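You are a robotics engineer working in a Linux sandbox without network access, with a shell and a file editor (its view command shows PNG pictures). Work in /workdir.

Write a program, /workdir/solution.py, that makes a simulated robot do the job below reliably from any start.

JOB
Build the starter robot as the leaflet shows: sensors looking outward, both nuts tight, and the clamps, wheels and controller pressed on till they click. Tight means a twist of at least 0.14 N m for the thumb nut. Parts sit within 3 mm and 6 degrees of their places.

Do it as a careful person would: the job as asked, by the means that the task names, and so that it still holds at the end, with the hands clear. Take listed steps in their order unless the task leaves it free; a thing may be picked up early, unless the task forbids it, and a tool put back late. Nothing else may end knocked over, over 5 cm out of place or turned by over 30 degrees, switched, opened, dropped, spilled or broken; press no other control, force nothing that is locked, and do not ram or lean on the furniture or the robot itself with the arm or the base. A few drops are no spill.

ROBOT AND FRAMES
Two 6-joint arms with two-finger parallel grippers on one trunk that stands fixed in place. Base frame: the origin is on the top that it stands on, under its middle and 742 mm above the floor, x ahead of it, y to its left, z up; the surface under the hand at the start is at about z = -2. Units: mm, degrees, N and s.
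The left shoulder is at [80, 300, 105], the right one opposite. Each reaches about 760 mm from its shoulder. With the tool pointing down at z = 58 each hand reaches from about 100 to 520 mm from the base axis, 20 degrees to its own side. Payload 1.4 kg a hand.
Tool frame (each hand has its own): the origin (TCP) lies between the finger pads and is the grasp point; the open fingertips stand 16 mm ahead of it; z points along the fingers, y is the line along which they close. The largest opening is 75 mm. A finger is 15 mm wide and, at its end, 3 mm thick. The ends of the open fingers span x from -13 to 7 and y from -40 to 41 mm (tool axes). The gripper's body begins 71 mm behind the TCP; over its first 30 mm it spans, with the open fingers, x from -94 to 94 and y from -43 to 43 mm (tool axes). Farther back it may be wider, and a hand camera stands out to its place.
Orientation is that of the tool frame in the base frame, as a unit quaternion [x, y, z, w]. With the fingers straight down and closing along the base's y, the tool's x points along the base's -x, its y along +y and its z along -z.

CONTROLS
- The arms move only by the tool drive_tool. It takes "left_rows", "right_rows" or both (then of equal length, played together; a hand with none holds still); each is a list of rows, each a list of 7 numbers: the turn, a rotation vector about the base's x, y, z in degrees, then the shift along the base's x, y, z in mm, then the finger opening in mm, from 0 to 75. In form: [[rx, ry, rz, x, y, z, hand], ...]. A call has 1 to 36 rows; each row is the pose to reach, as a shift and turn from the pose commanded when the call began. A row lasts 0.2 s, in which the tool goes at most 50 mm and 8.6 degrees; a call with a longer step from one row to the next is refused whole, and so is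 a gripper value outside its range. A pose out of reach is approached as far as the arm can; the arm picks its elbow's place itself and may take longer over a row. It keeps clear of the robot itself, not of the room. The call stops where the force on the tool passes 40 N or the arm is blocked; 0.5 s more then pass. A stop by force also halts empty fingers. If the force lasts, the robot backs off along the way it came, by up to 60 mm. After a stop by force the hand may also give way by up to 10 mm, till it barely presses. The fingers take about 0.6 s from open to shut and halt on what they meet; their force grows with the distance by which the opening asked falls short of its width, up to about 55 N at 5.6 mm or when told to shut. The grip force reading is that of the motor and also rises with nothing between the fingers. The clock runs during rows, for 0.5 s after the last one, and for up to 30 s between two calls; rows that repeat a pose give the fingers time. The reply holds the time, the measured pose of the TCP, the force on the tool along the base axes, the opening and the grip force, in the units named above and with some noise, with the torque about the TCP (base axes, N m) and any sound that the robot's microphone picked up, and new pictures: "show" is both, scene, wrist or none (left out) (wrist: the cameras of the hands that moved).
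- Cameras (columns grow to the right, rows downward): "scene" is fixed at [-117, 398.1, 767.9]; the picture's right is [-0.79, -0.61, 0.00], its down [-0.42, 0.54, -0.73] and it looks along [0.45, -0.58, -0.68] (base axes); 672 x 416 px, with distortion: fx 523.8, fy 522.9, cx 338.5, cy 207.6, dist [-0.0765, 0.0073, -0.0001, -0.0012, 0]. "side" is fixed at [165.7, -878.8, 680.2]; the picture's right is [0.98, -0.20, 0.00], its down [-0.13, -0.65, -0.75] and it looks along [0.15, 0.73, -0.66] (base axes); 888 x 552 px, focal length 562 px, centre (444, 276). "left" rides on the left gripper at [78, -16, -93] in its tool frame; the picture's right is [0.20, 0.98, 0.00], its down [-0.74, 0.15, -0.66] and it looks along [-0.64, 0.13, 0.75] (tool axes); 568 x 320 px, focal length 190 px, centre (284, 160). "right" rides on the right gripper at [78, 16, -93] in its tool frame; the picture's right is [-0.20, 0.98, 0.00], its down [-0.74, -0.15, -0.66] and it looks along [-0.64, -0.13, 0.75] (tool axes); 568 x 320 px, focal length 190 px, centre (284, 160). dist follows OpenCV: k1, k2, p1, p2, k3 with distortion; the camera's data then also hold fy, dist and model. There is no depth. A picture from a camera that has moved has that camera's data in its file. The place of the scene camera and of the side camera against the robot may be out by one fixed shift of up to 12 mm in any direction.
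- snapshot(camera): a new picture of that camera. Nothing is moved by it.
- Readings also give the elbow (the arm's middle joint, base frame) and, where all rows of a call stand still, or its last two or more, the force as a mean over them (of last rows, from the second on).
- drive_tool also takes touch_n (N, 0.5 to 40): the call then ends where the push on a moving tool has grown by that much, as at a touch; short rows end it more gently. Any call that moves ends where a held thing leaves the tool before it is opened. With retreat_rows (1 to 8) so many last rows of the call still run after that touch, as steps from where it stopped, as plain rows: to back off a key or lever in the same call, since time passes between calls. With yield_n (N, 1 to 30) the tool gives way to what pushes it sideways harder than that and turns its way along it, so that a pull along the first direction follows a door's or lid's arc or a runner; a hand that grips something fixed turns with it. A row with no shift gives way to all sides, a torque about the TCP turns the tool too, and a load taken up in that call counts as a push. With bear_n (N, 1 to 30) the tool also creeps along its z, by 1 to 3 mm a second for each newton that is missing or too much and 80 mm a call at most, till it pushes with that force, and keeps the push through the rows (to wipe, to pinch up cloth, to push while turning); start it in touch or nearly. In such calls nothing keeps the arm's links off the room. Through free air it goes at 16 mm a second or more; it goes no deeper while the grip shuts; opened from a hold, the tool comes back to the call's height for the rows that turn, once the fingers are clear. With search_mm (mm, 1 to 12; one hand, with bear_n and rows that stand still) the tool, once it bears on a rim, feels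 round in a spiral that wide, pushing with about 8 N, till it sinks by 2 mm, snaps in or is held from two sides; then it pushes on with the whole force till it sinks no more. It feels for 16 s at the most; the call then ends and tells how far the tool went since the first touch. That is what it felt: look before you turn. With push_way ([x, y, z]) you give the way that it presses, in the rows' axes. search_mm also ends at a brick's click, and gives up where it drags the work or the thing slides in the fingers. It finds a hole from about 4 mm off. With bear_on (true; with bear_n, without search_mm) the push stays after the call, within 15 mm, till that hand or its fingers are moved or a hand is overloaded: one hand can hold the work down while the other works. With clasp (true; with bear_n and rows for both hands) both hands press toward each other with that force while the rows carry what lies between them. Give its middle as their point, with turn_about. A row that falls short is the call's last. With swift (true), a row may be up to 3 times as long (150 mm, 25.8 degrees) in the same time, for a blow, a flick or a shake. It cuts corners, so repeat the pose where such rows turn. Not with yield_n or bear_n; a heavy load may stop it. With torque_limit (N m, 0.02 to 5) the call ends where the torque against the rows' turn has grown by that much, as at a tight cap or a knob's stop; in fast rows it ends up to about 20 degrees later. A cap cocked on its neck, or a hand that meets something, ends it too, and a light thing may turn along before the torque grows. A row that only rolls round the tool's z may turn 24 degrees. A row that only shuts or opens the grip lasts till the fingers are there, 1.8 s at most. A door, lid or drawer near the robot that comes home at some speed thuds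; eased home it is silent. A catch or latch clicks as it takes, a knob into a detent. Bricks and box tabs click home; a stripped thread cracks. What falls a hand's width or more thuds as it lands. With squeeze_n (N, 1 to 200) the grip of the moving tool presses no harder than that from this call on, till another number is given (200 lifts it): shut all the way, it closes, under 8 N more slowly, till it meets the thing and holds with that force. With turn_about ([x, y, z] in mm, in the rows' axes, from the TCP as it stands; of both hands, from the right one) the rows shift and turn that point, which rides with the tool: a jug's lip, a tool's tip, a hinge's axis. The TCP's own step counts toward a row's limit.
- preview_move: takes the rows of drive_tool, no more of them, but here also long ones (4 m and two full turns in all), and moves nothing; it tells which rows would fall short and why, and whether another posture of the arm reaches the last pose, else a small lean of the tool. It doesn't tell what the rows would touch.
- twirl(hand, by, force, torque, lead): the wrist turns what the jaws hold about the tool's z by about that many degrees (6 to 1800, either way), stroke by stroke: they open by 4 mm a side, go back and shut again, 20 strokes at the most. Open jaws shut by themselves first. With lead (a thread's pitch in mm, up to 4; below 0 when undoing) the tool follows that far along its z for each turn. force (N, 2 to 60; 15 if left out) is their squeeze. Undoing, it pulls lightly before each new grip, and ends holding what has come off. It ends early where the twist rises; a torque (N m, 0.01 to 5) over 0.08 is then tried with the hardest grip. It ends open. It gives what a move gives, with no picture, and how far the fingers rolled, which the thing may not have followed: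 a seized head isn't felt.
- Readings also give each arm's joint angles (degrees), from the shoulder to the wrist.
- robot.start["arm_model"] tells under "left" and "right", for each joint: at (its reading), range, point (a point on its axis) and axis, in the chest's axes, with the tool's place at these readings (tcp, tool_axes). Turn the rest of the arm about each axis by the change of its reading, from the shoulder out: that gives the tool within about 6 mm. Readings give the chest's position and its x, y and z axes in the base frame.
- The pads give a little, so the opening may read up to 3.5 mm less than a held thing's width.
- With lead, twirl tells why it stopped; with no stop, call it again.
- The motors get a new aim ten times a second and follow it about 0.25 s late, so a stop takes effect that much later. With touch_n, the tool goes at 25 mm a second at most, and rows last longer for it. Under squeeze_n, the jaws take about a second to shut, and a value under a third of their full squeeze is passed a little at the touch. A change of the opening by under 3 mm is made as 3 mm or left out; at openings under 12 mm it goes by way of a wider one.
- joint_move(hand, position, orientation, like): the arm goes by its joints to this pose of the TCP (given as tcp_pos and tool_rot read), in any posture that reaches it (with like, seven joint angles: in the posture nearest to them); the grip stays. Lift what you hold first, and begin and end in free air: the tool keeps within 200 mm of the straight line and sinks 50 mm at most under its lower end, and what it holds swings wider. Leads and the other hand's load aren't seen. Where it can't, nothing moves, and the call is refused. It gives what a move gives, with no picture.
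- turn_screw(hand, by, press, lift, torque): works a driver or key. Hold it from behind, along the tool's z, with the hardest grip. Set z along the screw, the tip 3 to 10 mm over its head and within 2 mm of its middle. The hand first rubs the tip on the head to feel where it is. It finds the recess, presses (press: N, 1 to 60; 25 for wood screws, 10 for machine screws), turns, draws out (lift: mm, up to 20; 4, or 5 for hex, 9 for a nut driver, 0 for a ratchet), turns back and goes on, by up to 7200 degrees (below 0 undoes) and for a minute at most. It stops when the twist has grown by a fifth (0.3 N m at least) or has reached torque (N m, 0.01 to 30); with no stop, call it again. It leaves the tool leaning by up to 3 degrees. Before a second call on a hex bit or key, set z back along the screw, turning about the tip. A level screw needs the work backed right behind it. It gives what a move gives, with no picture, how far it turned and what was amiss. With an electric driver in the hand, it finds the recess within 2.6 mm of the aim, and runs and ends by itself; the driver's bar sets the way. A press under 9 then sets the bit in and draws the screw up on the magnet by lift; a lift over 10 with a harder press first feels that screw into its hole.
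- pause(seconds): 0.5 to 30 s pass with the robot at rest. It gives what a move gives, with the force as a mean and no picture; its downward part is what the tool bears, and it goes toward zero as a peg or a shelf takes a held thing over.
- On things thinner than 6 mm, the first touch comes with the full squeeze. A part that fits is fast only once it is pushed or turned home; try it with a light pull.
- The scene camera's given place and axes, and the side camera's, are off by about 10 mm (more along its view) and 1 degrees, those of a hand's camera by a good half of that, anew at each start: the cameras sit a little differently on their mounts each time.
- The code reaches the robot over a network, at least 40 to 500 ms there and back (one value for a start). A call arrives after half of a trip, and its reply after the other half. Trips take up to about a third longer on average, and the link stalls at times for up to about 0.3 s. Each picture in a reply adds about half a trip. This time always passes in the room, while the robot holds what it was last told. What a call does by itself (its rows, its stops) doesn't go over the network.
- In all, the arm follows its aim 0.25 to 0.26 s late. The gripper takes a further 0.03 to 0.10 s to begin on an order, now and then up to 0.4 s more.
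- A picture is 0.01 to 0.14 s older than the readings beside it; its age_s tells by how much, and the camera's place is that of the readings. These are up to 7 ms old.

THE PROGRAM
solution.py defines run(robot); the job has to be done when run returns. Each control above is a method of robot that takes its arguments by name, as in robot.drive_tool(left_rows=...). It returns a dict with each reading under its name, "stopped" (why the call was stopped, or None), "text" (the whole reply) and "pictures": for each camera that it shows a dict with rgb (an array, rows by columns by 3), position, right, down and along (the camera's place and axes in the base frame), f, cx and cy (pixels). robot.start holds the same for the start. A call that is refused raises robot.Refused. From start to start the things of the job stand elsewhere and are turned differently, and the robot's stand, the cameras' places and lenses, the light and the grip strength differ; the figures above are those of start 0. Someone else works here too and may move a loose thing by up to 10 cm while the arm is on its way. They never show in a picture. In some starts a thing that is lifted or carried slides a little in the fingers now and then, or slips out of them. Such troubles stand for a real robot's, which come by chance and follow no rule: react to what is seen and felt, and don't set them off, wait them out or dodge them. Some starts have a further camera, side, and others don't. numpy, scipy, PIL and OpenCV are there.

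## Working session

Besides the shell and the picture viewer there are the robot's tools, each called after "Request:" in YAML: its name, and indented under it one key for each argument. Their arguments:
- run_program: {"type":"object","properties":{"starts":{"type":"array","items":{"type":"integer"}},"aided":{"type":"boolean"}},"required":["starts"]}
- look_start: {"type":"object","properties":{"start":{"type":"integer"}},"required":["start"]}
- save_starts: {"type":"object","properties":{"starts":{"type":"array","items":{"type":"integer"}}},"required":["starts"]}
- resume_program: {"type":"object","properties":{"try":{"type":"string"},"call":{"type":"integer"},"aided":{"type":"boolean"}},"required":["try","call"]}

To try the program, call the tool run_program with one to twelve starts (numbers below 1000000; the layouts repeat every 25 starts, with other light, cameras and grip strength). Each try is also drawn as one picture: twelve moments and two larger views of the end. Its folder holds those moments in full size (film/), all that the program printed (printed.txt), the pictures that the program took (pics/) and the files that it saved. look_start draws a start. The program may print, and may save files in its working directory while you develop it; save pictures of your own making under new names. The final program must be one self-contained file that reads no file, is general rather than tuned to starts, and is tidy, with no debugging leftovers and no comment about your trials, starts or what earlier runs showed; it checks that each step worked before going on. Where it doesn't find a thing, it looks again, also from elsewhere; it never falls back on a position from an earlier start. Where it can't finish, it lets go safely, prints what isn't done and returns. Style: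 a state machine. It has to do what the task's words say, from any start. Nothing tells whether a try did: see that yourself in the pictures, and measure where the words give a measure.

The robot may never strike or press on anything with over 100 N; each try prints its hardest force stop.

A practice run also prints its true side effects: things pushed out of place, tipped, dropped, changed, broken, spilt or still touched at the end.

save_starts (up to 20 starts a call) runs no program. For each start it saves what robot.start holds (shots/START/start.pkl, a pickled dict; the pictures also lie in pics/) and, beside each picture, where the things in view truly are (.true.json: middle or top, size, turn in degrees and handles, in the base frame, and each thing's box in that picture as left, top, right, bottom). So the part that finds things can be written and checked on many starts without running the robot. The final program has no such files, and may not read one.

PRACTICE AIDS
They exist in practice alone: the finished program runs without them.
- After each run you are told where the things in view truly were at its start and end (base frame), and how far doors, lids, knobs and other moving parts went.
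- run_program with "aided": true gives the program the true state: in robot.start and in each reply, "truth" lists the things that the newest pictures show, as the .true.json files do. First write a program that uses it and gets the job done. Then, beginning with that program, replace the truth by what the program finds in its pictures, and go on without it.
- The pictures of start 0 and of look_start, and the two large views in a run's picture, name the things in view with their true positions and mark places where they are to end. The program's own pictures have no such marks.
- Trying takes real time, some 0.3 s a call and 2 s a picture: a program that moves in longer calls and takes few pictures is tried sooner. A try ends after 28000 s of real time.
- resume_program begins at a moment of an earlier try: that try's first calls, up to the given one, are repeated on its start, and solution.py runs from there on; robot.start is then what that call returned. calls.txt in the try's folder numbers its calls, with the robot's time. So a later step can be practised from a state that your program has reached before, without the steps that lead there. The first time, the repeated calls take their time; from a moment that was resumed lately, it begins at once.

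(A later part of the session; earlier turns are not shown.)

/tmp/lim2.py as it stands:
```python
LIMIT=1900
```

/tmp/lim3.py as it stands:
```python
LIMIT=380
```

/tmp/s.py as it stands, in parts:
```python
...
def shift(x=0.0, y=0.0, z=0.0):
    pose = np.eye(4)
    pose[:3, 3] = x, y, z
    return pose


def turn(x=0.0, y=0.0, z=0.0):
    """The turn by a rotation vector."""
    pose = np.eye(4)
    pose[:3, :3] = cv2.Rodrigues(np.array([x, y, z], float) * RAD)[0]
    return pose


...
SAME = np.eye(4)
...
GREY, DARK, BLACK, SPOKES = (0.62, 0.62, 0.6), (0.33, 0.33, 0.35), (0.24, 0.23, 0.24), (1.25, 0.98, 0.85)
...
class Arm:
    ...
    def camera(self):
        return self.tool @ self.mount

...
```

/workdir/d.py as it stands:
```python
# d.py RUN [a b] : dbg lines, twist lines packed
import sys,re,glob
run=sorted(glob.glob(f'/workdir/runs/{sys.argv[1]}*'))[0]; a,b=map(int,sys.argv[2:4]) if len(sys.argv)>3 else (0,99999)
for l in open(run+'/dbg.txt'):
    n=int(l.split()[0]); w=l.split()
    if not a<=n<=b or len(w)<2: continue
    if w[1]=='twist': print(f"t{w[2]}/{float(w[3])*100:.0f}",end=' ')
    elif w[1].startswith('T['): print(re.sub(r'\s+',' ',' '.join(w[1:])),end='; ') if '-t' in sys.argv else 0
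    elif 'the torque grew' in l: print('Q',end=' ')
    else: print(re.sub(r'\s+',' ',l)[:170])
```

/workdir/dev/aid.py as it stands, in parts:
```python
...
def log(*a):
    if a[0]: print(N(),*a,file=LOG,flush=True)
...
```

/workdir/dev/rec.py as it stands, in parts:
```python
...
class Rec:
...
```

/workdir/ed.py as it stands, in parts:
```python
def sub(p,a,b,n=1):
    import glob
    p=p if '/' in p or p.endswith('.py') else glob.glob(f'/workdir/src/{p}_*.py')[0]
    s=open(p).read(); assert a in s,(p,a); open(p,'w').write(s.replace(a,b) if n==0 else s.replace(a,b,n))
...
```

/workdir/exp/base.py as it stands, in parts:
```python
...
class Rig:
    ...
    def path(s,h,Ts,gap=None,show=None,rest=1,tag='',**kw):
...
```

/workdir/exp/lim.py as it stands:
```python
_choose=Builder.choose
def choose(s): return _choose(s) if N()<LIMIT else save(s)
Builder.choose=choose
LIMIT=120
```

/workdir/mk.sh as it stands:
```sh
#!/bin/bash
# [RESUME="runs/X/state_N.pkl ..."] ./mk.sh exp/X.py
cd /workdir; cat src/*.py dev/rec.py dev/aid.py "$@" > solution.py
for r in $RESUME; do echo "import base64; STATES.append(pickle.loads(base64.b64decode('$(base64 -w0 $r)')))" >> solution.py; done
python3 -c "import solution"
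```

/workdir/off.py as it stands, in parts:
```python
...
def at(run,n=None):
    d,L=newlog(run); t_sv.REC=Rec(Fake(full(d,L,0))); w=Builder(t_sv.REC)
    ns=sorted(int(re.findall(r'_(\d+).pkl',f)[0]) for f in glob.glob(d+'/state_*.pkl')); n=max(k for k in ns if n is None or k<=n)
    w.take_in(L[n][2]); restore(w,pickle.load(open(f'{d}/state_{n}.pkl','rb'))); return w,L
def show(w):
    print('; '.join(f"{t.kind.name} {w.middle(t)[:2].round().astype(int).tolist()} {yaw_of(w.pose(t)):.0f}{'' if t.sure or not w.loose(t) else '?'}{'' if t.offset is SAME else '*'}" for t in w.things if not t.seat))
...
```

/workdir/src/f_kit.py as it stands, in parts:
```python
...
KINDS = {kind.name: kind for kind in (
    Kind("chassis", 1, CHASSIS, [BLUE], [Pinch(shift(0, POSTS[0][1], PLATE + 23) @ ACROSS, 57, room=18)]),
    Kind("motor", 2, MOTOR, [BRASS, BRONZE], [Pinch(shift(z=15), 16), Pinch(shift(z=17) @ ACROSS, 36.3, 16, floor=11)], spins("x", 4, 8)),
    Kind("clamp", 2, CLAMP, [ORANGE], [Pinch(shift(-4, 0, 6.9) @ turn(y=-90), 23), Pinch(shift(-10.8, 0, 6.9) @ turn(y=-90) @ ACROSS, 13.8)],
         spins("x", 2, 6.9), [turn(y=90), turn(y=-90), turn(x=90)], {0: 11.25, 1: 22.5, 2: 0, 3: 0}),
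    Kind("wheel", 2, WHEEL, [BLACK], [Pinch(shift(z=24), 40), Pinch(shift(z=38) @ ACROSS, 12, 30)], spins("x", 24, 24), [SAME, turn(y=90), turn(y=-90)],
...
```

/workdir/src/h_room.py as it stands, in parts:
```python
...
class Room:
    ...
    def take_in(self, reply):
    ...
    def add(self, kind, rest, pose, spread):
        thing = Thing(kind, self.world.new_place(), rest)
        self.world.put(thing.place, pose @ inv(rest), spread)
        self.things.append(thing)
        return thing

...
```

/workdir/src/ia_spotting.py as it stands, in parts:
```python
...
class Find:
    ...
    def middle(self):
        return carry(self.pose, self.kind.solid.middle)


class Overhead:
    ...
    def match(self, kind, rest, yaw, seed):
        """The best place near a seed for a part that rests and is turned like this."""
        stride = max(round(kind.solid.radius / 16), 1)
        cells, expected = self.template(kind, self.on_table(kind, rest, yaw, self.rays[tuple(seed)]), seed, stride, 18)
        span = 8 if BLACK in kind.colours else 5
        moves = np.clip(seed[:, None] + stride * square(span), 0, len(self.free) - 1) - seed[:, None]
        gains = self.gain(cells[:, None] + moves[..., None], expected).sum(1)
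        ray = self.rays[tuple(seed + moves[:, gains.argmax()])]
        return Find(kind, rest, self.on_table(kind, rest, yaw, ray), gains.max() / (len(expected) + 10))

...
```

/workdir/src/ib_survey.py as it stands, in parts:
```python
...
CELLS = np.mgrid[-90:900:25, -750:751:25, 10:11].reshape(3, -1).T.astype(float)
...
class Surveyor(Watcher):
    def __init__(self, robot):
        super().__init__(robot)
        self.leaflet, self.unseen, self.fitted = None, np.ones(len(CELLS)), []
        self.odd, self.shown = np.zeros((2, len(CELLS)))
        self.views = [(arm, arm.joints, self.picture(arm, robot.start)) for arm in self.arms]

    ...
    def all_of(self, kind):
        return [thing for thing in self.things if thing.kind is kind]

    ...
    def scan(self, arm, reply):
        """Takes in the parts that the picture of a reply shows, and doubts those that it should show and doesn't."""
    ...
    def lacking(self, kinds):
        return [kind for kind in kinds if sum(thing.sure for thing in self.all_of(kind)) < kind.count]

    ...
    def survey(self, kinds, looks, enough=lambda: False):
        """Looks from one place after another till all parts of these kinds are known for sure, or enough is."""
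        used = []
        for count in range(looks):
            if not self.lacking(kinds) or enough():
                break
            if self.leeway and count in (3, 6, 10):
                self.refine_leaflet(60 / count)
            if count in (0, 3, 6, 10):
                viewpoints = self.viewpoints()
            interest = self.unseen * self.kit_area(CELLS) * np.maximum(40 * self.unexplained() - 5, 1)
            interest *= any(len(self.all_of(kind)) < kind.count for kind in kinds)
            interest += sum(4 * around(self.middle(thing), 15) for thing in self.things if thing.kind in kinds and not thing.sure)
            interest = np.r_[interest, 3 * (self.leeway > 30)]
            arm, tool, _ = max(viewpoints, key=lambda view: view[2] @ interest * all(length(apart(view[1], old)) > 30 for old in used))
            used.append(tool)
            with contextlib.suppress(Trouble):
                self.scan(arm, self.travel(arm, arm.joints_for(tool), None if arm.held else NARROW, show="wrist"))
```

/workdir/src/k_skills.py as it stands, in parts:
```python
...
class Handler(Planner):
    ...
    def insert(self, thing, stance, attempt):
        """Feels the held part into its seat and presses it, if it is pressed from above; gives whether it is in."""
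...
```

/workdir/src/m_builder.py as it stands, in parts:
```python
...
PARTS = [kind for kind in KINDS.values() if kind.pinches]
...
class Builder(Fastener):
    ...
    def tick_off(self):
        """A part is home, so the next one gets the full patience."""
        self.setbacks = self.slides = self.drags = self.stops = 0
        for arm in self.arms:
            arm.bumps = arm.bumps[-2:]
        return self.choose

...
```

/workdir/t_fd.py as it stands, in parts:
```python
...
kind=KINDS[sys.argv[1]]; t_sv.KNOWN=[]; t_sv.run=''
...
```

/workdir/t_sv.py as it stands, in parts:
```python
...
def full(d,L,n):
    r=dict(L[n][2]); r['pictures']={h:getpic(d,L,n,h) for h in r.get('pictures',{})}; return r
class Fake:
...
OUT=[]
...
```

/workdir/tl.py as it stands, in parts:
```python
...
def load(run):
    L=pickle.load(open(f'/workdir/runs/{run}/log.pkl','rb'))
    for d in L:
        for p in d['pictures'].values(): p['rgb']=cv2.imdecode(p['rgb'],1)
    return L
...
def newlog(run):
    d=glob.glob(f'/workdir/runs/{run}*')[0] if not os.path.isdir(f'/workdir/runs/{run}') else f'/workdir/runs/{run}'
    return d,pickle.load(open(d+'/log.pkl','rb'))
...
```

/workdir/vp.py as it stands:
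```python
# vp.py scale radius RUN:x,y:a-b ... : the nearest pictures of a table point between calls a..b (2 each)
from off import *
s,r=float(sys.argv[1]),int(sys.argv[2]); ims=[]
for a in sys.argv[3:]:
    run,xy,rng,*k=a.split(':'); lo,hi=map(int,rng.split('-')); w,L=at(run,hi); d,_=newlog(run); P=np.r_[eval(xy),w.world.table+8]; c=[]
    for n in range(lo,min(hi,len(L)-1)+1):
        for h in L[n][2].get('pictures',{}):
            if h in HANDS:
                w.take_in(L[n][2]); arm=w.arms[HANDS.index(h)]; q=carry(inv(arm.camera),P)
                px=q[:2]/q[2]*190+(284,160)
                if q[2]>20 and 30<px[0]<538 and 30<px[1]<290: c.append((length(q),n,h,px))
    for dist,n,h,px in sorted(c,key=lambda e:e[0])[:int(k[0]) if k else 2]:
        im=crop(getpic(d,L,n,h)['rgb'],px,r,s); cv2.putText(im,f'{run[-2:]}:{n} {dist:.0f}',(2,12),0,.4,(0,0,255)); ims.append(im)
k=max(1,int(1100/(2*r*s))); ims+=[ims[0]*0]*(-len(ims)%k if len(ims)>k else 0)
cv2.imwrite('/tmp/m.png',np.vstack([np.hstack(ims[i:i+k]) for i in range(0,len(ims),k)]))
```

```bash
cd /workdir && sed -n 1,50p src/c_shapes.py | cut -c1-190; grep -n "def tones" -A6 src/*.py; python3 vp.py 3 35 052_start65:443,-154:435-532:6 && echo ok
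```

```text
# ------------------------------------------------------------------ the shapes of the kit, as they lie on the table

BLUE, NAVY, GREEN, JADE, RED = (0.28, 0.53, 1.02), (0.27, 0.3, 0.62), (0.2, 0.72, 0.36), (0.36, 0.84, 0.5), (1.1, 0.2, 0.24)
ORANGE, YELLOW, GOLD, BRASS, BRONZE = (1.25, 0.62, 0.22), (1.3, 1.05, 0.2), (1.6, 1.25, 0.6), (1.0, 0.74, 0.26), (0.62, 0.47, 0.17)
WHITE, CREAM, STEEL, GLINT = (1.3, 1.3, 1.3), (1.25, 1.23, 1.15), (0.9, 0.9, 0.92), (1.9, 1.9, 1.9)
GREY, DARK, BLACK, SPOKES = (0.62, 0.62, 0.6), (0.33, 0.33, 0.35), (0.24, 0.23, 0.24), (1.25, 0.98, 0.85)

PLATE = 12.2
AXLE = 27.6
POSTS = ((26.1, 6.6), (-26.1, 6.6), (33.05, 48.7), (-33.05, 48.7))
SLOTS = (shift(0, -52.55), shift(32.05, -42.5) @ turn(z=45), shift(-32.05, -42.5) @ turn(z=-45))
ALONG_X = turn(y=90)

CHASSIS = Solid(paired([rod(*POSTS[2], 5, (0, PLATE - 3.5), DARK, 6)]) + placed(shift(z=PLATE), [
    prism([(-45.9, 59.5), (-45.9, -43.5), (-29.9, -59.5), (29.9, -59.5), (45.9, -43.5), (45.9, 59.5)], (-3.5, 0), BLUE),
    box((-5.75, 5.75), (AXLE - 11.05, AXLE + 11.05), (0, 9.5), BLUE),
    *placed(shift(y=-17.45), rim(22.5, 11.5, 2.3, (0, 4.3), BLUE)),
    *[piece for slot in SLOTS for piece in placed(slot, rim(7.2, 2.75, 2.6, (0, 7.9), BLUE))],
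    *paired([*[box(xs, (AXLE + side * 8.4, AXLE + side * 11.15), (0, 6.8), BLUE)
               for xs in ((5.75, 16.4), (31.6, 45.5)) for side in (-1, 1)],
             box((42.4, 45.5), (AXLE - 8.4, AXLE + 8.4), (0, 5.1), BLUE),
             rod(*POSTS[0], 2.4, (0, 29), STEEL, 10), cone(*POSTS[0], (2.4, 1.3), (29, 31), STEEL, 10),
             rod(*POSTS[2], 2.4, (0, 35), STEEL, 10), cone(*POSTS[2], (2.4, 1.5), (35, 37.3), STEEL, 10)])]))
MOTOR = Solid(placed(shift(z=8) @ ALONG_X, [
    box((-7.2, 7.2), (-7.2, 7.2), (-18.2, -16.2), BLACK), box((-7.5, 7.5), (-7.5, 7.5), (-16.2, 3.4), STEEL),
    box((-8, 8), (-8, 8), (3.4, 18.1), BRASS), rod(0, 0, 1.4, (18.1, 33), GLINT, 8)]))
CLAMP = Solid([box((-9.4, -6.5), (-11.45, 11.45), (0, 13.8), ORANGE),
               *[box((-6.5, 9.4), (side * 8.35, side * 11.45), (0, 13.8), ORANGE) for side in (-1, 1)]])
WHEEL = Solid(placed(shift(z=24) @ ALONG_X, [
    rod(0, 0, 20, (-5.4, 5.4), BLACK, 24), rod(0, 0, 16, (-5.9, 0), CREAM, 24), rod(0, 0, 16, (0, 5.9), SPOKES, 24),
    rod(0, 0, 2.8, (-5.92, -5.9), DARK, 12)]))
HUB = np.array([carry(shift(5.9, 0, 24) @ turn(x=angle), (0, 0, radius)) for radius in (7, 11) for angle in range(0, 360, 6)])
BATTERY = Solid([box((-21.9, 21.9), (-11, 11), (0, 15), YELLOW), box((-17, 17), (-8, 8), (15, 15.02), WHITE)])
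SENSOR = Solid([box((-7, 7), (-2.5, 2.5), (0, 8), BLACK), box((-9, 9), (-3.9, 3.9), (8, 28), BLACK),
                box((-8.8, 8.8), (3.9, 4.1), (8.2, 27.8), GREEN),
                *ball(4.5, -5.9, 18.6, 3.4, RED), *ball(-4.5, -5.9, 18.6, 3.4, WHITE)])
SPACER = Solid([rod(0, 0, 6, (0, 23.9), CREAM), rod(0, 0, 2.9, (23.9, 23.92), GREY, 12)])
DECK = Solid([box((-41.9, 41.9), (-27.9, 27.9), (12, 14), JADE), prism([(-5.5, -20.2), (0, -26.8), (5.5, -20.2)], (14, 14.02), WHITE),
              *paired([box((4.8, 10.4), (-17.3, 17.5), (14, 21.6), BLACK), box((21.6, 32.1), (-6.8, 5.2), (14, 15.5), DARK),
                       rod(37.2, -2, 2.5, (14, 19.6), STEEL, 10),
                       *[rod(x, y - AXLE, radius, (14, top), colour, 12) for x, y in POSTS[::2]
                         for radius, top, colour in ((4.85, 14.02, BRONZE), (2.8, 14.04, GREY))]])])
NUT = Solid([rod(0, 0, 5.8, (0, 5.6), BRONZE), rod(0, 0, 11, (5.6, 15), BRASS, 20), rod(0, 0, 2.5, (15, 15.02), BLACK, 12),
             rod(0, 0, 5.6, (-0.02, 0), GOLD), rod(0, 0, 2.9, (-0.04, -0.02), BLACK, 12)])
CONTROLLER = Solid([box((-10.5, 10.5), (-19, 19), (8.3, 9.9), NAVY), box((-7, 7), (-13, 5.1), (9.9, 18.8), STEEL),
                    box((-4, 4), (13.7, 19.5), (9.9, 12.9), WHITE),
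                    *paired([box((7, 8.1), (-16.1, 14.2), (0, 5.9), BRONZE), box((6.4, 8.8), (-16.1, 14.3), (5.9, 8.3), BLACK)])])
STRIP = Solid([box((-70, 70), (-18, 18), (0, 2), WHITE),
               *[piece for x in (-52, 0, 52) for piece in placed(shift(x), rim(7.8, 3, 2.6, (2, 8), WHITE))]])
WHEEL_STAND = Solid([box((-18, 18), (-24, 24), (0, 3), WHITE), box((-9, 9), (-16, 16), (3, 12), WHITE)])
src/d_picture.py:6:def tones(colours):
src/d_picture.py-7-    """Log brightness, red against green and yellow against blue."""
src/d_picture.py-8-    return np.log(colours + 0.06) @ OPPONENT.T
src/d_picture.py-9-
src/d_picture.py-10-
src/d_picture.py-11-class Picture:
src/d_picture.py-12-    """A camera's picture, freed of distortion and scaled so that the table is about (1, 1, 1)."""
ok
```

View /tmp/m.png

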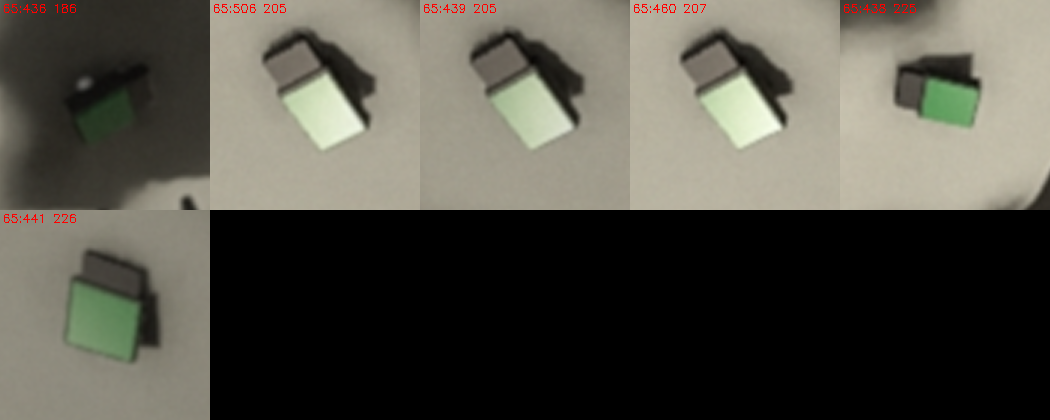

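```bash
cd /workdir && python3 - <<'E'
import sys; sys.path.insert(0,'/workdir')
from ed import *
sub('src/ia_spotting.py',"""        span = 8 if BLACK in kind.colours else 5
""","""        span, dark = 5, expected[:, 0] < -0.3
        if BLACK in kind.colours:
            span, cells, expected = 8, cells[:, dark], expected[dark]
""")
sub('src/ia_spotting.py','''"""The best place near a seed for a part that rests and is turned like this."""''','''"""The best place near a seed for a part that rests and is turned like this; a black one is told by its dark faces."""''')
sub('src/ib_survey.py',"        used = []\n","")
sub('src/ib_survey.py',"for old in used))\n            used.append(tool)","for old in self.used[-70:]))\n            self.used.append(tool)")
sub('src/ib_survey.py',"self.leaflet, self.unseen, self.fitted = None, np.ones(len(CELLS)), []","self.leaflet, self.unseen, self.fitted, self.used = None, np.ones(len(CELLS)), [], []")
sub('m',"self.drags = self.stops = 0\n","self.drags = self.stops = 0\n        self.used.clear()\n")
E
./mk.sh exp/b2.py exp/lim.py /tmp/lim2.py; python3 t_fd.py sensor 052_start65:443,-154:435-532; python3 t_fd.py wheel 052_start99:645,11:193-270 052_start99:645,11:385-479; cat t_sv2.py; cat dev/aid.py
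```

```text
052_start65 436 d186 seed9 r2 y45 s0.19 h0.36 v1.0 | 506 d205 seed5  | 439 d205 seed6 r1 y72 s0.26 h-0.55 v1.0 | 460 d207 seed4  | 438 d225 seed16 r2 y46 s0.43 h0.58 v1.0 | 441 d226 seed15 r2 y-137 s0.18 h0.39 v1.0 | 508 d226 seed15 
052_start99 243 d227 seed23 r0 y55 s0.23 h0.84 v1.0 | 235 d234 seed28  | 246 d247 seed26 r0 y-25 s0.37 h0.88 v1.0 | 233 d249 seed23  | 216 d269 seed26 r0 y1 s0.70 h0.90 v1.0 | 210 d270 seed25 r0 y0 s0.70 h0.91 v1.0 | 207 d271 seed27 r0 y1 s0.71 h0.91 v1.0
052_start99 409 d219 seed20 r0 y46 s0.21 h0.86 v1.0 | 463 d222 seed17 r0 y24 s0.27 h0.82 v1.0 | 426 d223 seed20 r0 y55 s0.18 h0.87 v1.0 | 477 d224 seed22 r0 y55 s0.22 h0.84 v1.0 | 410 d229 seed20 r0 y56 s0.23 h0.84 v1.0 | 479 d236 seed16 r0 y-2 s0.67 h0.87 v1.0 r0 y-37 s0.24 h0.83 v1.0 | 399 d262 seed18 r0 y1 s0.73 h0.92 v1.0
from tl import *
ims=[]
for tag in sys.argv[1]:
    O=[o for f in glob.glob(f'/tmp/sv{tag}_*.pkl') for o in pickle.load(open(f,'rb'))[0]]
    ok=lambda o:bool(o['sup']>CLEAR_FIND and o['shown']>.7 and o['hue']>0)
    print(tag,{k:(sum(ok(o) for o in O if o['k']==k and o['e']<22),sum(not ok(o) for o in O if o['k']==k and o['e']<22),sum(ok(o) for o in O if o['k']==k and o['e']>=22)) for k in sorted({o['k'] for o in O})})
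for f in sorted(glob.glob(f'/tmp/sv{tag}_*.pkl')):
    O,odd,shown,th=pickle.load(open(f,'rb'))
    print([(o['n'],round(float(o['sup']),2),round(float(o['hue']),1),round(float(o['shown']),1)) for o in O if o['k']==sys.argv[2] and o['e']<30])
    c=(odd/(shown+1e-3)).reshape(40,61); s=np.minimum(shown,1).reshape(40,61)
    im=np.dstack([s*(1-np.minimum(c*4,1)),s*(1-np.minimum(c*4,1)),s]); im=cv2.resize((im*255).astype(np.uint8),None,fx=8,fy=8,interpolation=0)
    for k,P in th: cv2.putText(im,k[:2],(int((P[1,3]+762)/25*8)-5,int((P[0,3]+102)/25*8)+3),0,.3,(255,0,0))
    ims.append(im[:260,70:420])
montage(ims,3,'/tmp/m.png')
np.set_printoptions(precision=1,suppress=True,linewidth=200)
TRUE={'robot chassis':('chassis',0),'motor clamp':('clamp',180),'wall sensor':('sensor',0),'drive wheel':('wheel',197),'spacer':('spacer',0),'thumb nut':('nut',0),'yellow battery':('battery',0),'deck board':('deck',0),'square motor':('motor',0)}
def note(**k): REC.log[-1][2].setdefault('notes',{}).update(k)
def N(): return len(REC.log)-1
_look=Watcher.look
def look(self,arm,reply,*wanted,**k):
    s=_look(self,arm,reply,*wanted,**k)
    note(**{'look':(arm.hand,arm.gap,arm.mount,[(t.kind.name,inv(arm.camera)@self.pose(t),s.get(t)) for t in self.things])})
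    return s
Watcher.look=look
def from_truth(w,robot):
    for t in robot.start['truth']:
        if t['name'] in TRUE:
            n,y=TRUE[t['name']]; k=KINDS[n]
            th=w.add(k,SAME,shift(*t['centre'][:2])@turn(z=t['yaw']+y)@shift(*-k.solid.middle[:2]),(1,1,12 if n=='wheel' else 2))
            if n=='chassis': w.chassis=th
    for arm in w.arms:
        w.find_mount(arm,[(Picture(robot.start['pictures'][arm.hand]),arm.gap,arm.camera[2,:3])])
def extra(reply):
    return ' | '.join(l for l in reply['text'].split('\n') if not re.match(r'clock|left_|right_|chest|\w+ joints allow|truth|pictures|stops so far',l))[:260]
NAMES={k:v[0] for k,v in TRUE.items()}
_scan=Surveyor.scan
def scan(self,arm,reply):
    _scan(self,arm,reply)
    note(**{'look':(arm.hand,arm.gap,arm.mount,[(t.kind.name,inv(arm.camera)@self.pose(t),None) for t in self.things])})
Surveyor.scan=scan
def report(w):
    T=[e[2]['truth'] for e in REC.log if 'truth' in e[2]]; out=[]
    for t in (T[-1] if T else []):
        if t['name'] not in NAMES: continue
        e=min([(length(w.middle(th)[:2]-t['centre'][:2])) for th in w.all_of(KINDS[NAMES[t['name']]])],default=999)
        out.append(f"{e:.0f}" if e<12 else f"{NAMES[t['name']]}{t['centre'][:2]}:{e:.0f}")
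    print('err',*out,'| lack',[k.name for k in w.lacking([k for k in KINDS.values() if k.colours])],'unsure',[(t.kind.name,w.middle(t)[:2].round().tolist()) for t in w.things if w.loose(t) and not t.sure],'table',round(w.world.table,1))


LOG=open('dbg.txt','w') if __name__!='solution' and 'newlog' not in globals() else None
def log(*a):
    if a[0]: print(N(),*a,file=LOG,flush=True)
def tilts(sts): return [round(np.arcsin((s.station.pose@s.twin@s.grasp.tool)[2,0])/RAD) for s in sts if hasattr(s.station,'pose')]
_take=Room.take_in
def take_in(self,reply):
    if N() and extra(reply): log('   >',extra(reply))
    return _take(self,reply)
Room.take_in=take_in
def snapshot(w):
    idx=lambda x,xs:next((i for i,y in enumerate(xs) if y is x),None)
    return dict(state=w.world.state,cov=w.world.cov,unseen=w.unseen,upset=[k.name for k in w.upset],
      things=[(t.kind.name,t.place,t.offset,idx(t.offset,t.kind.rests),idx(t.seat,SEATS),t.belief,t.lead,t.home,t in w.things,idx(w.holder(t),w.arms),t.screwed) for t in w.things+[f for f in w.fitted if f not in w.things]],
      arms=[(a.mount,a.command,a.opening,a.first_hold,a.held and idx(a.grasp,a.held.kind.grasps)) for a in w.arms])
def save(w):
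    pickle.dump(snapshot(w),open(f'state_{N()}.pkl','wb')); note(world=(w.world.state,None,[(t.kind.name,t.place,t.offset) for t in w.things]))
def restore(w,s):
    w.world.state,w.world.cov,w.unseen,w.upset=s['state'],s['cov'],s['unseen'],{KINDS[k] for k in s['upset']}
    w.things=[]
    for k,p,o,r,se,b,l,h,known,arm,*more in s['things']:
        t=Thing(KINDS[k],p,o if r is None else KINDS[k].rests[r],None if se is None else SEATS[se],b,l,h,*more)
        if known: w.things.append(t)
        if t.seat: w.fitted.append(t)
        if t.seat and h: t.offset=t.seat.pose
        if arm is not None: w.arms[arm].held=t
    w.leaflet=w.all_of(KINDS['leaflet'])[0]; w.views*=6
    for a,v in zip(w.arms,s['arms']):
        a.mount,a.command,a.opening,a.first_hold,g=v; a.samples*=6
        if a.held: a.grasp=a.held.kind.grasps[g]
STATES=[]
def resume(w):
    if STATES: restore(w,min(STATES,key=lambda s:sum(np.abs(v[1]-a.joints).sum() if v[1] is not None else 5 for v,a in zip(s['arms'],w.arms))))
    return bool(STATES)
def where(e): return [(f.name,f.lineno) for f in traceback.extract_tb(e.__traceback__)][1:5]
def truth(w,thing,stance=None):
    seat=stance.station.seat if stance else thing.seat
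    T=next((e[2]['truth'] for e in REC.log[::-1] if 'truth' in e[2]),[]); c=[t for t in T if t['name']=='robot chassis']
    if not c: return ''
    c=c[0]; C=inv(shift(*c['centre'])@turn(z=c['yaw'])@shift(z=-24.5)); want=carry(seat.pose,seat.kind.solid.middle)
    o=[(carry(C,t['centre'])-want,t['tilt']) for t in T if NAMES.get(t['name'],t['name'].split()[-1])==thing.kind.name or thing.kind.name in t['name']]
    o=min(o,key=lambda e:length(e[0]),default=None)
    return f"T{c['centre']}{c['yaw']:.0f}/{c['tilt']} ".replace('.0','')+(f"{o[0].round().astype(int)}/{o[1]}" if o and length(o[0])<60 else '-')


class Stop(Exception):
    def __init__(s,w,*a): save(w)
```

```bash
cd /workdir && head -8 tl.py; R1="052_start51 052_start53 052_start57 052_start61 052_start63 052_start65"; R2="052_start67 052_start69 052_start71 052_start72 052_start99"; rm -f /tmp/sv?_*; cp src/ia_spotting.py /tmp/spot_new.py
go(){ ./mk.sh exp/b2.py exp/lim.py /tmp/lim2.py; (TAG=$1 python3 t_sv.py $R1 >/dev/null & TAG=$1 python3 t_sv.py $R2 >/dev/null; wait); }
time go c
sed -i 's/span, cells, expected = 8, cells\[:, dark\], expected\[dark\]/span = 8/' src/ia_spotting.py; go b
sed -i 's/span = 8/span = 5/' src/ia_spotting.py; time go a
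cp /tmp/spot_new.py src/ia_spotting.py; ./mk.sh exp/b2.py exp/lim.py /tmp/lim2.py
python3 t_sv2.py abc none | head -3
```

```text
import sys,glob,pickle,os
for f in sorted(glob.glob('/workdir/src/*.py')): exec(compile(open(f).read(),f,'exec'))
from montage import montage
np.set_printoptions(precision=2,suppress=True,linewidth=200)
def load(run):
    L=pickle.load(open(f'/workdir/runs/{run}/log.pkl','rb'))
    for d in L:
        for p in d['pictures'].values(): p['rgb']=cv2.imdecode(p['rgb'],1)
Still running in the background as job /tmp/bash_jobs.1000/7dec4ed16001 (pid 20386).
real	3m31.565s
user	6m24.030s
sys	0m3.200s
```

```bash
tail -n 3 /tmp/bash_jobs.1000/7dec4ed16001/stdout; tail -n 4 /tmp/bash_jobs.1000/7dec4ed16001/stderr; cd /workdir; cat exp/b2.py exp/lim.py /tmp/lim2.py dev/rec.py
```

```text
a {'battery': (40, 17, 1), 'chassis': (36, 36, 0), 'clamp': (98, 22, 23), 'controller': (42, 11, 3), 'deck': (38, 16, 2), 'motor': (78, 29, 4), 'nut': (83, 18, 13), 'sensor': (94, 34, 4), 'spacer': (134, 28, 7), 'strip': (38, 20, 5), 'wheel': (63, 31, 4)}
b {'battery': (40, 17, 1), 'chassis': (36, 36, 0), 'clamp': (99, 22, 23), 'controller': (44, 10, 2), 'deck': (38, 17, 2), 'motor': (78, 28, 5), 'nut': (84, 16, 15), 'sensor': (108, 34, 3), 'spacer': (131, 32, 6), 'strip': (37, 22, 5), 'wheel': (76, 29, 7)}
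c {'battery': (41, 14, 1), 'chassis': (36, 35, 0), 'clamp': (96, 24, 24), 'controller': (44, 10, 2), 'deck': (40, 13, 2), 'motor': (80, 26, 6), 'nut': (83, 17, 12), 'sensor': (101, 38, 2), 'spacer': (135, 24, 8), 'strip': (37, 22, 5), 'wheel': (69, 29, 6)}

real	3m14.775s
user	5m55.159s
sys	0m3.078s
def main(robot):
    w=Builder(robot)
    c=[t['centre'][:2] for t in robot.start.get('truth',[]) if 'chassis' in t['name']]
    if c and any(length(np.subtract(c[0],p))<3 for p in globals().get('LATE',[])):
        SEATS[:]=[s for s in SEATS if s.kind.name not in ('motor','clamp','wheel','sensor')]
    w.build(w.choose if resume(w) else w.orient)
    print('home',sum(t.home for t in w.fitted),'of',len(SEATS),'calls',N())
_choose=Builder.choose
def choose(s): return _choose(s) if N()<LIMIT else save(s)
Builder.choose=choose
LIMIT=120
LIMIT=1900


import pickle, time, traceback
class Rec:
    def __init__(s, robot):
        s.r=robot; s.start=robot.start
        for h in ('left','right'):
            if h not in s.start['pictures']: s.start['pictures'][h]=robot.snapshot(camera=h)['pictures'][h]
        s.Refused=robot.Refused; s.log=[]; s.keep('start',{},robot.start)
    def keep(s,name,args,r):
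        d={k:v for k,v in r.items() if k!='pictures'}
        d['pictures']={c:{k:v for k,v in p.items() if k!='rgb'} for c,p in r.get('pictures',{}).items()}
        s.log.append((name,args,d))
    def __getattr__(s,name):
        def f(**a):
            try: r=getattr(s.r,name)(**a)
            except s.Refused as e:
                s.log.append((name,a,{'refused':str(e)})); raise
            s.keep(name,a,r); return r
        return f
def run(robot):
    global REC
    REC=Rec(robot)
    try: main(REC)
    except Exception as e: print("CRASH",repr(e)[:150],[(f.name,f.lineno) for f in traceback.extract_tb(e.__traceback__)][-5:])
    finally: pickle.dump(REC.log,open('log.pkl','wb'))
```

```bash
cd /workdir && python3 - <<'E'
import sys; sys.path.insert(0,'/workdir')
from ed import *
sub('src/ia_spotting.py',"""        span, dark = 5, expected[:, 0] < -0.3
        if BLACK in kind.colours:
            span, cells, expected = 8, cells[:, dark], expected[dark]
""","""        span = 8 if BLACK in kind.colours else 5
""")
sub('src/ia_spotting.py','''; a black one is told by its dark faces."""''','''; a black one's seed may lie on its edge."""''')
E
./mk.sh exp/b2.py exp/lim.py /tmp/lim2.py
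```

```text
(no output)
```

Request:
run_program:
  starts: [75,76,77,78,79,80,81,83,84,85,86,87]
  aided: true

```text
start 75: the simulator could not run this start; take another

start 76: the simulator could not run this start; take another

start 77: the simulator could not run this start; take another

start 78: the simulator could not run this start; take another

start 79: the simulator could not run this start; take another

start 80: the simulator could not run this start; take another

start 81: the simulator could not run this start; take another

start 83: the simulator could not run this start; take another

start 84: the simulator could not run this start; take another

start 85: the simulator could not run this start; take another

start 86: the simulator could not run this start; take another

start 87: the simulator could not run this start; take another
```

```bash
cd /workdir; df -h /workdir /tmp | cat; du -sh runs; ls -t runs | head -14; for d in $(ls -t runs | head -2); do ls -la runs/$d | head; done; python3 -c "import solution; print('imports')"; free -g | head -2; ps aux --sort=-%cpu | head -5 | cut -c1-160
```

```text
Filesystem      Size  Used Avail Use% Mounted on
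/dev/vda        252G   14G   68G  17% /
/dev/vda        252G   14G   68G  17% /
12G	runs
052_start67
052_start99
052_start65
052_start57
052_start71
052_start61
052_start53
052_start51
052_start72
052_start69
052_start63
048_start70
048_start52
048_start60
total 19448
drwxr-xr-x   4 agent agent    4096 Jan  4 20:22 .
drwxr-xr-x 153 agent agent    4096 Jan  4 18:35 ..
-rw-r--r--   1 agent agent   32397 Jan  1  1970 calls.txt
-rw-r--r--   1 agent agent   23201 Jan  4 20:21 dbg.txt
drwxr-xr-x   2 agent agent    4096 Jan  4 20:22 film
-rw-r--r--   1 agent agent 1602000 Jan  1  1970 film.png
-rw-r--r--   1 agent agent 8654421 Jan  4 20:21 log.pkl
drwxr-xr-x   2 agent agent   36864 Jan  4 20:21 pics
-rw-r--r--   1 agent agent      53 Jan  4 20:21 printed.txt
total 26824
drwxr-xr-x   4 agent agent     4096 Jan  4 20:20 .
drwxr-xr-x 153 agent agent     4096 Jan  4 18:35 ..
-rw-r--r--   1 agent agent    39821 Jan  1  1970 calls.txt
-rw-r--r--   1 agent agent    25612 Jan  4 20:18 dbg.txt
drwxr-xr-x   2 agent agent     4096 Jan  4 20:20 film
-rw-r--r--   1 agent agent  1401722 Jan  1  1970 film.png
-rw-r--r--   1 agent agent 10637604 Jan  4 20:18 log.pkl
drwxr-xr-x   2 agent agent    53248 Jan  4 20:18 pics
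-rw-r--r--   1 agent agent       53 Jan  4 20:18 printed.txt
imports
               total        used        free      shared  buff/cache   available
Mem:               3           0           3           0           0           3
USER       PID %CPU %MEM    VSZ   RSS TTY      STAT START   TIME COMMAND
root     17711  0.7  0.0      0     0 ?        I    18:22   1:20 [kdamond.0]
root         1  0.4  0.4  70468 16592 ?        S<Ll Jan03   6:37 /process_api --firecracker-init --addr 0.0.0.0:2024 --max-ws-buffer-size 32768 --block-local-co
root        43  0.0  0.0      0     0 ?        SN   Jan03   0:12 [khugepaged]
```

```bash
cd /workdir && cp solution.py /tmp/sol_full.py && echo "LIMIT=2" > /tmp/lim3.py && ./mk.sh exp/b2.py exp/lim.py /tmp/lim3.py; sleep 60
```

```text
(no output)
```

Request:
run_program:
  starts: [88]
  aided: true

```text
start 88: the program ran to its end; ended at 348 s after 53 calls; force stops 0; side effects: none; picture: runs/054_start88/film.png
truly, at the start (base frame, mm): robot chassis middle [297.0, 388.0, 24.0], turned 126.0 degrees; square motor middle [453.0, 209.0, 8.0], turned 66.0 degrees; square motor middle [262.0, 79.0, 8.0], turned 13.0 degrees; spacer middle [426.0, 327.0, 12.0], turned -12.0 degrees; spacer middle [423.0, 69.0, 12.0], turned 95.0 degrees; spacer middle [350.0, 8.0, 12.0], turned 22.0 degrees; spacer middle [244.0, 23.0, 12.0], turned -137.0 degrees; deck board middle [635.0, 242.0, 17.0], turned -133.0 degrees; yellow battery middle [514.0, 274.0, 7.0], turned 147.0 degrees; wall sensor middle [199.0, 212.0, 14.0], turned 173.0 degrees; wall sensor middle [382.0, 113.0, 14.0], turned 75.0 degrees; wall sensor middle [297.0, 43.0, 14.0], turned -118.0 degrees; motor clamp middle [257.0, 158.0, 7.0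], turned -30.0 degrees; drive wheel middle [470.0, 136.0, 23.0], turned -153.0 degrees; thumb nut middle [137.0, 166.0, 7.0], turned 113.0 degrees; motor clamp middle [343.0, 229.0, 7.0], turned -15.0 degrees
truly, at the end (base frame, mm): robot chassis middle [297.0, 388.0, 24.0], turned 126.0 degrees; square motor middle [453.0, 209.0, 8.0], turned 66.0 degrees; square motor middle [262.0, 79.0, 8.0], turned 13.0 degrees; spacer middle [426.0, 327.0, 12.0], turned -12.0 degrees; spacer middle [423.0, 69.0, 12.0], turned 95.0 degrees; spacer middle [350.0, 8.0, 12.0], turned 22.0 degrees; spacer middle [244.0, 23.0, 12.0], turned -137.0 degrees; deck board middle [635.0, 242.0, 17.0], turned -133.0 degrees; yellow battery middle [514.0, 274.0, 7.0], turned 147.0 degrees; wall sensor middle [199.0, 212.0, 14.0], turned 173.0 degrees; wall sensor middle [382.0, 113.0, 14.0], turned 75.0 degrees; wall sensor middle [297.0, 43.0, 14.0], turned -118.0 degrees; motor clamp middle [257.0, 158.0, 7.0], turned -30.0 degrees; drive wheel middle [470.0, 136.0, 23.0], turned -153.0 degrees; thumb nut middle [137.0, 166.0, 7.0], turned 113.0 degrees; motor clamp middle [343.0, 229.0, 7.0], turned -15.0 degrees
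home 0 of 18 calls 53
```

```bash
cd /workdir && ./mk.sh exp/b2.py exp/lim.py /tmp/lim2.py; tail -2 solution.py; python3 d.py 054_start88 | head; for r in runs/052_*; do ls $r/state_* | sed 's/.*_//;s/.pkl//' | sort -n | head -1; done | tr '\n' ' '; python3 - <<'E'
from off import *
w,L=at('054_start88'); show(w)
E
```

```text
LIMIT=120
LIMIT=1900
9 leaflet [563.7 94.9] -137 104 
14 leaflet [569.9 94.9] -133 204 
20 leaflet [566.9 103.3] -134 301 
53 leaflet [567. 97.6] -134 383 
18 18 32 50 24 39 51 11 25 15 36 leaflet [635, 32] -134; clamp [255, 157] 151; spacer [422, 69] 0; wheel [467, 137] 49; nut [326, 94] 1; motor [450, 209] 67; wheel [131, 57] -157; chassis [293, 388] 127; spacer [421, 328] -0; nut [134, 164] 0; clamp [340, 229] 166; sensor [381, 113] 73; strip [183, -61] 43; spacer [244, 21] 1; battery [509, 276] 148; motor [260, 77] -167; controller [610, 358] -63; deck [631, 244] -132; spacer [350, 7] 1; sensor [296, 42] -122
```

```bash
cd /workdir && python3 t_fd.py sensor 054_start88:197,211:0-53; python3 vp.py 2.5 35 054_start88:197,211:0-53:6 && echo ok
```

```text
054_start88 47 d215 seed13 r0 y176 s0.62 h0.66 v1.0 | 44 d218 seed8 r0 y167 s0.45 h0.05 v1.0 r0 y171 s0.45 h0.07 v1.0 | 8 d231 seed9 r3 y-156 s0.16 h-0.41 v1.0 r3 y95 s0.33 h-0.53 v1.0 | 45 d238 seed101  | 6 d238 seed10 r0 y171 s0.53 h0.35 v1.0 | 14 d277 seed51  | 9 d281 seed81 
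ok
```

```bash
cd /workdir && cat > t_sv3.py <<'E'
# t_sv3.py RUN kind : replay the first survey, print the things of a kind after each scan
from t_sv import *
import t_sv
run,kn=sys.argv[1:3]; t_sv.run=run; t_sv.KNOWN=[]
d,L=newlog(run); t_sv.REC=Rec(Fake(full(d,L,0))); w=Surveyor(t_sv.REC)
last=min(int(re.findall(r'_(\d+).pkl',f)[0]) for f in glob.glob(d+'/state_*.pkl')); s=pickle.load(open(f'{d}/state_{last}.pkl','rb'))
x,y,a=[s['state'][t[1]] for t in s['things'] if t[0]=='leaflet'][0]
w.leaflet=w.add(KINDS['leaflet'],SAME,shift(x,y)@turn(z=a),0)
for n,(nm,a,r) in enumerate(L[:last+1]):
    if 'refused' in r: continue
    w.take_in(r); t_sv.REC.log.append(L[n])
    for arm in w.arms:
        if a.get('show')=='wrist' and arm.hand in r['pictures']:
            OUT.clear(); w.scan(arm,full(d,L,n))
            print(n,arm.hand[0],arm.camera[:2,3].round(),' '.join(f"{w.middle(t)[0]:.0f},{w.middle(t)[1]:.0f}:{t.belief:.1f}/{t.lead:.2f}" for t in w.all_of(KINDS[kn])),'|',' '.join(f"{o['m'][0]:.0f},{o['m'][1]:.0f}:s{o['sup']:.2f}h{o['hue']:.1f}" for o in OUT if o['k']==kn and o['sup']>.3),[k.name for k in w.lacking(PARTS)] if n>20 else '')
E
python3 t_sv3.py 054_start88 sensor 2>&1 | cut -c1-190
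```

```text
6 r [243.  46.]  | 548,194:s0.39h0.9 
8 l [177. 325.]  |  
9 l [134.  20.] 381,108:0.9/0.26 | 381,105:s0.65h0.7 
10 l [224. 112.] 379,110:2.3/0.30 | 380,109:s0.61h0.7 
12 l [452. 334.] 380,112:2.3/0.30 |  
14 l [39. 89.] 381,111:2.3/0.30 299,38:0.8/0.25 | 306,38:s0.63h0.6 381,112:s0.63h0.6 
15 r [ 275. -161.] 383,113:2.3/0.30 302,39:0.4/0.25 |  
16 r [ 318. -208.] 383,114:2.3/0.30 301,41:0.4/0.25 |  
17 l [383. 436.] 382,114:2.3/0.30 301,41:0.4/0.25 | 382,120:s0.43h0.6 382,116:s0.42h0.6 
20 l [323. -80.] 382,114:2.3/0.30 301,41:0.4/0.25 | 439,-157:s0.59h0.5 
22 l [330. -86.] 382,114:1.9/0.30 |  ['chassis', 'sensor', 'spacer', 'deck']
23 l [273. 279.] 382,115:1.9/0.30 |  ['sensor', 'spacer', 'deck']
24 l [505. 405.] 382,115:1.9/0.30 |  ['sensor', 'spacer', 'deck']
25 l [504. 485.] 382,115:1.9/0.30 |  ['sensor', 'spacer', 'deck']
26 l [463. 516.] 382,115:1.9/0.30 |  ['sensor', 'spacer', 'deck']
27 l [498. 452.] 381,115:1.9/0.30 |  ['sensor', 'spacer', 'deck']
29 r [ 230. -199.] 381,113:1.9/0.30 | 118,92:s0.33h0.2 ['wheel', 'sensor', 'spacer', 'deck']
31 l [183. 160.] 381,114:1.9/0.30 |  ['wheel', 'sensor', 'spacer', 'deck']
33 r [114. -54.] 380,113:2.3/0.30 295,41:0.8/0.24 | 374,112:s0.51h0.6 292,41:s0.45h0.4 292,41:s0.45h0.4 ['wheel', 'sensor', 'spacer', 'deck']
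34 l [177. 534.] 380,113:2.3/0.30 295,41:0.8/0.24 | 196,209:s0.45h0.7 ['wheel', 'sensor', 'spacer', 'deck']
35 r [176. -48.] 381,113:2.3/0.30 296,41:1.9/0.30 | 383,117:s0.59h0.8 298,43:s0.47h0.7 ['wheel', 'sensor', 'spacer', 'deck']
36 l [443. 562.] 381,113:2.3/0.30 296,41:1.9/0.30 |  ['wheel', 'sensor', 'spacer', 'deck']
38 l [559. 378.] 380,113:2.3/0.30 296,41:1.9/0.30 | 644,275:s0.30h0.5 ['wheel', 'sensor', 'spacer']
39 l [586. 353.] 380,113:2.3/0.30 296,41:1.9/0.30 |  ['wheel', 'sensor', 'spacer']
40 r [ 182. -320.] 381,113:2.3/0.30 296,41:1.9/0.30 |  ['wheel', 'sensor', 'spacer']
41 l [521. 505.] 380,113:2.3/0.30 296,41:1.9/0.30 |  ['wheel', 'sensor', 'spacer']
42 r [261. -99.] 380,113:2.3/0.30 296,41:1.9/0.30 |  ['wheel', 'sensor', 'spacer']
44 r [246. 104.] 381,113:2.3/0.30 296,41:1.9/0.30 196,209:1.0/0.30 | 196,210:s0.45h0.0 ['wheel', 'sensor', 'spacer', 'nut']
45 r [238.  79.] 380,113:2.3/0.30 295,41:1.9/0.30 196,210:0.4/0.30 |  ['sensor', 'spacer']
47 l [178. 292.] 380,113:2.3/0.30 295,41:1.9/0.30 | 380,114:s0.65h0.7 ['sensor', 'spacer']
48 l [535. 365.] 380,113:2.3/0.30 295,41:1.9/0.30 |  ['sensor', 'spacer']
49 l [552. 491.] 380,113:2.3/0.30 295,41:1.9/0.30 |  ['sensor', 'spacer']
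50 r [314.  26.] 380,113:1.6/0.30 296,41:1.9/0.30 |  ['sensor', 'spacer']
51 l [583. 221.] 381,113:1.6/0.30 296,41:1.9/0.30 |  ['sensor', 'spacer']
52 r [  -3. -165.] 381,113:1.6/0.30 296,42:1.9/0.30 |  ['sensor', 'spacer']
53 l [307. 349.] 381,114:1.6/0.30 296,42:1.9/0.30 | 627,270:s0.34h0.8 ['sensor', 'spacer']
```

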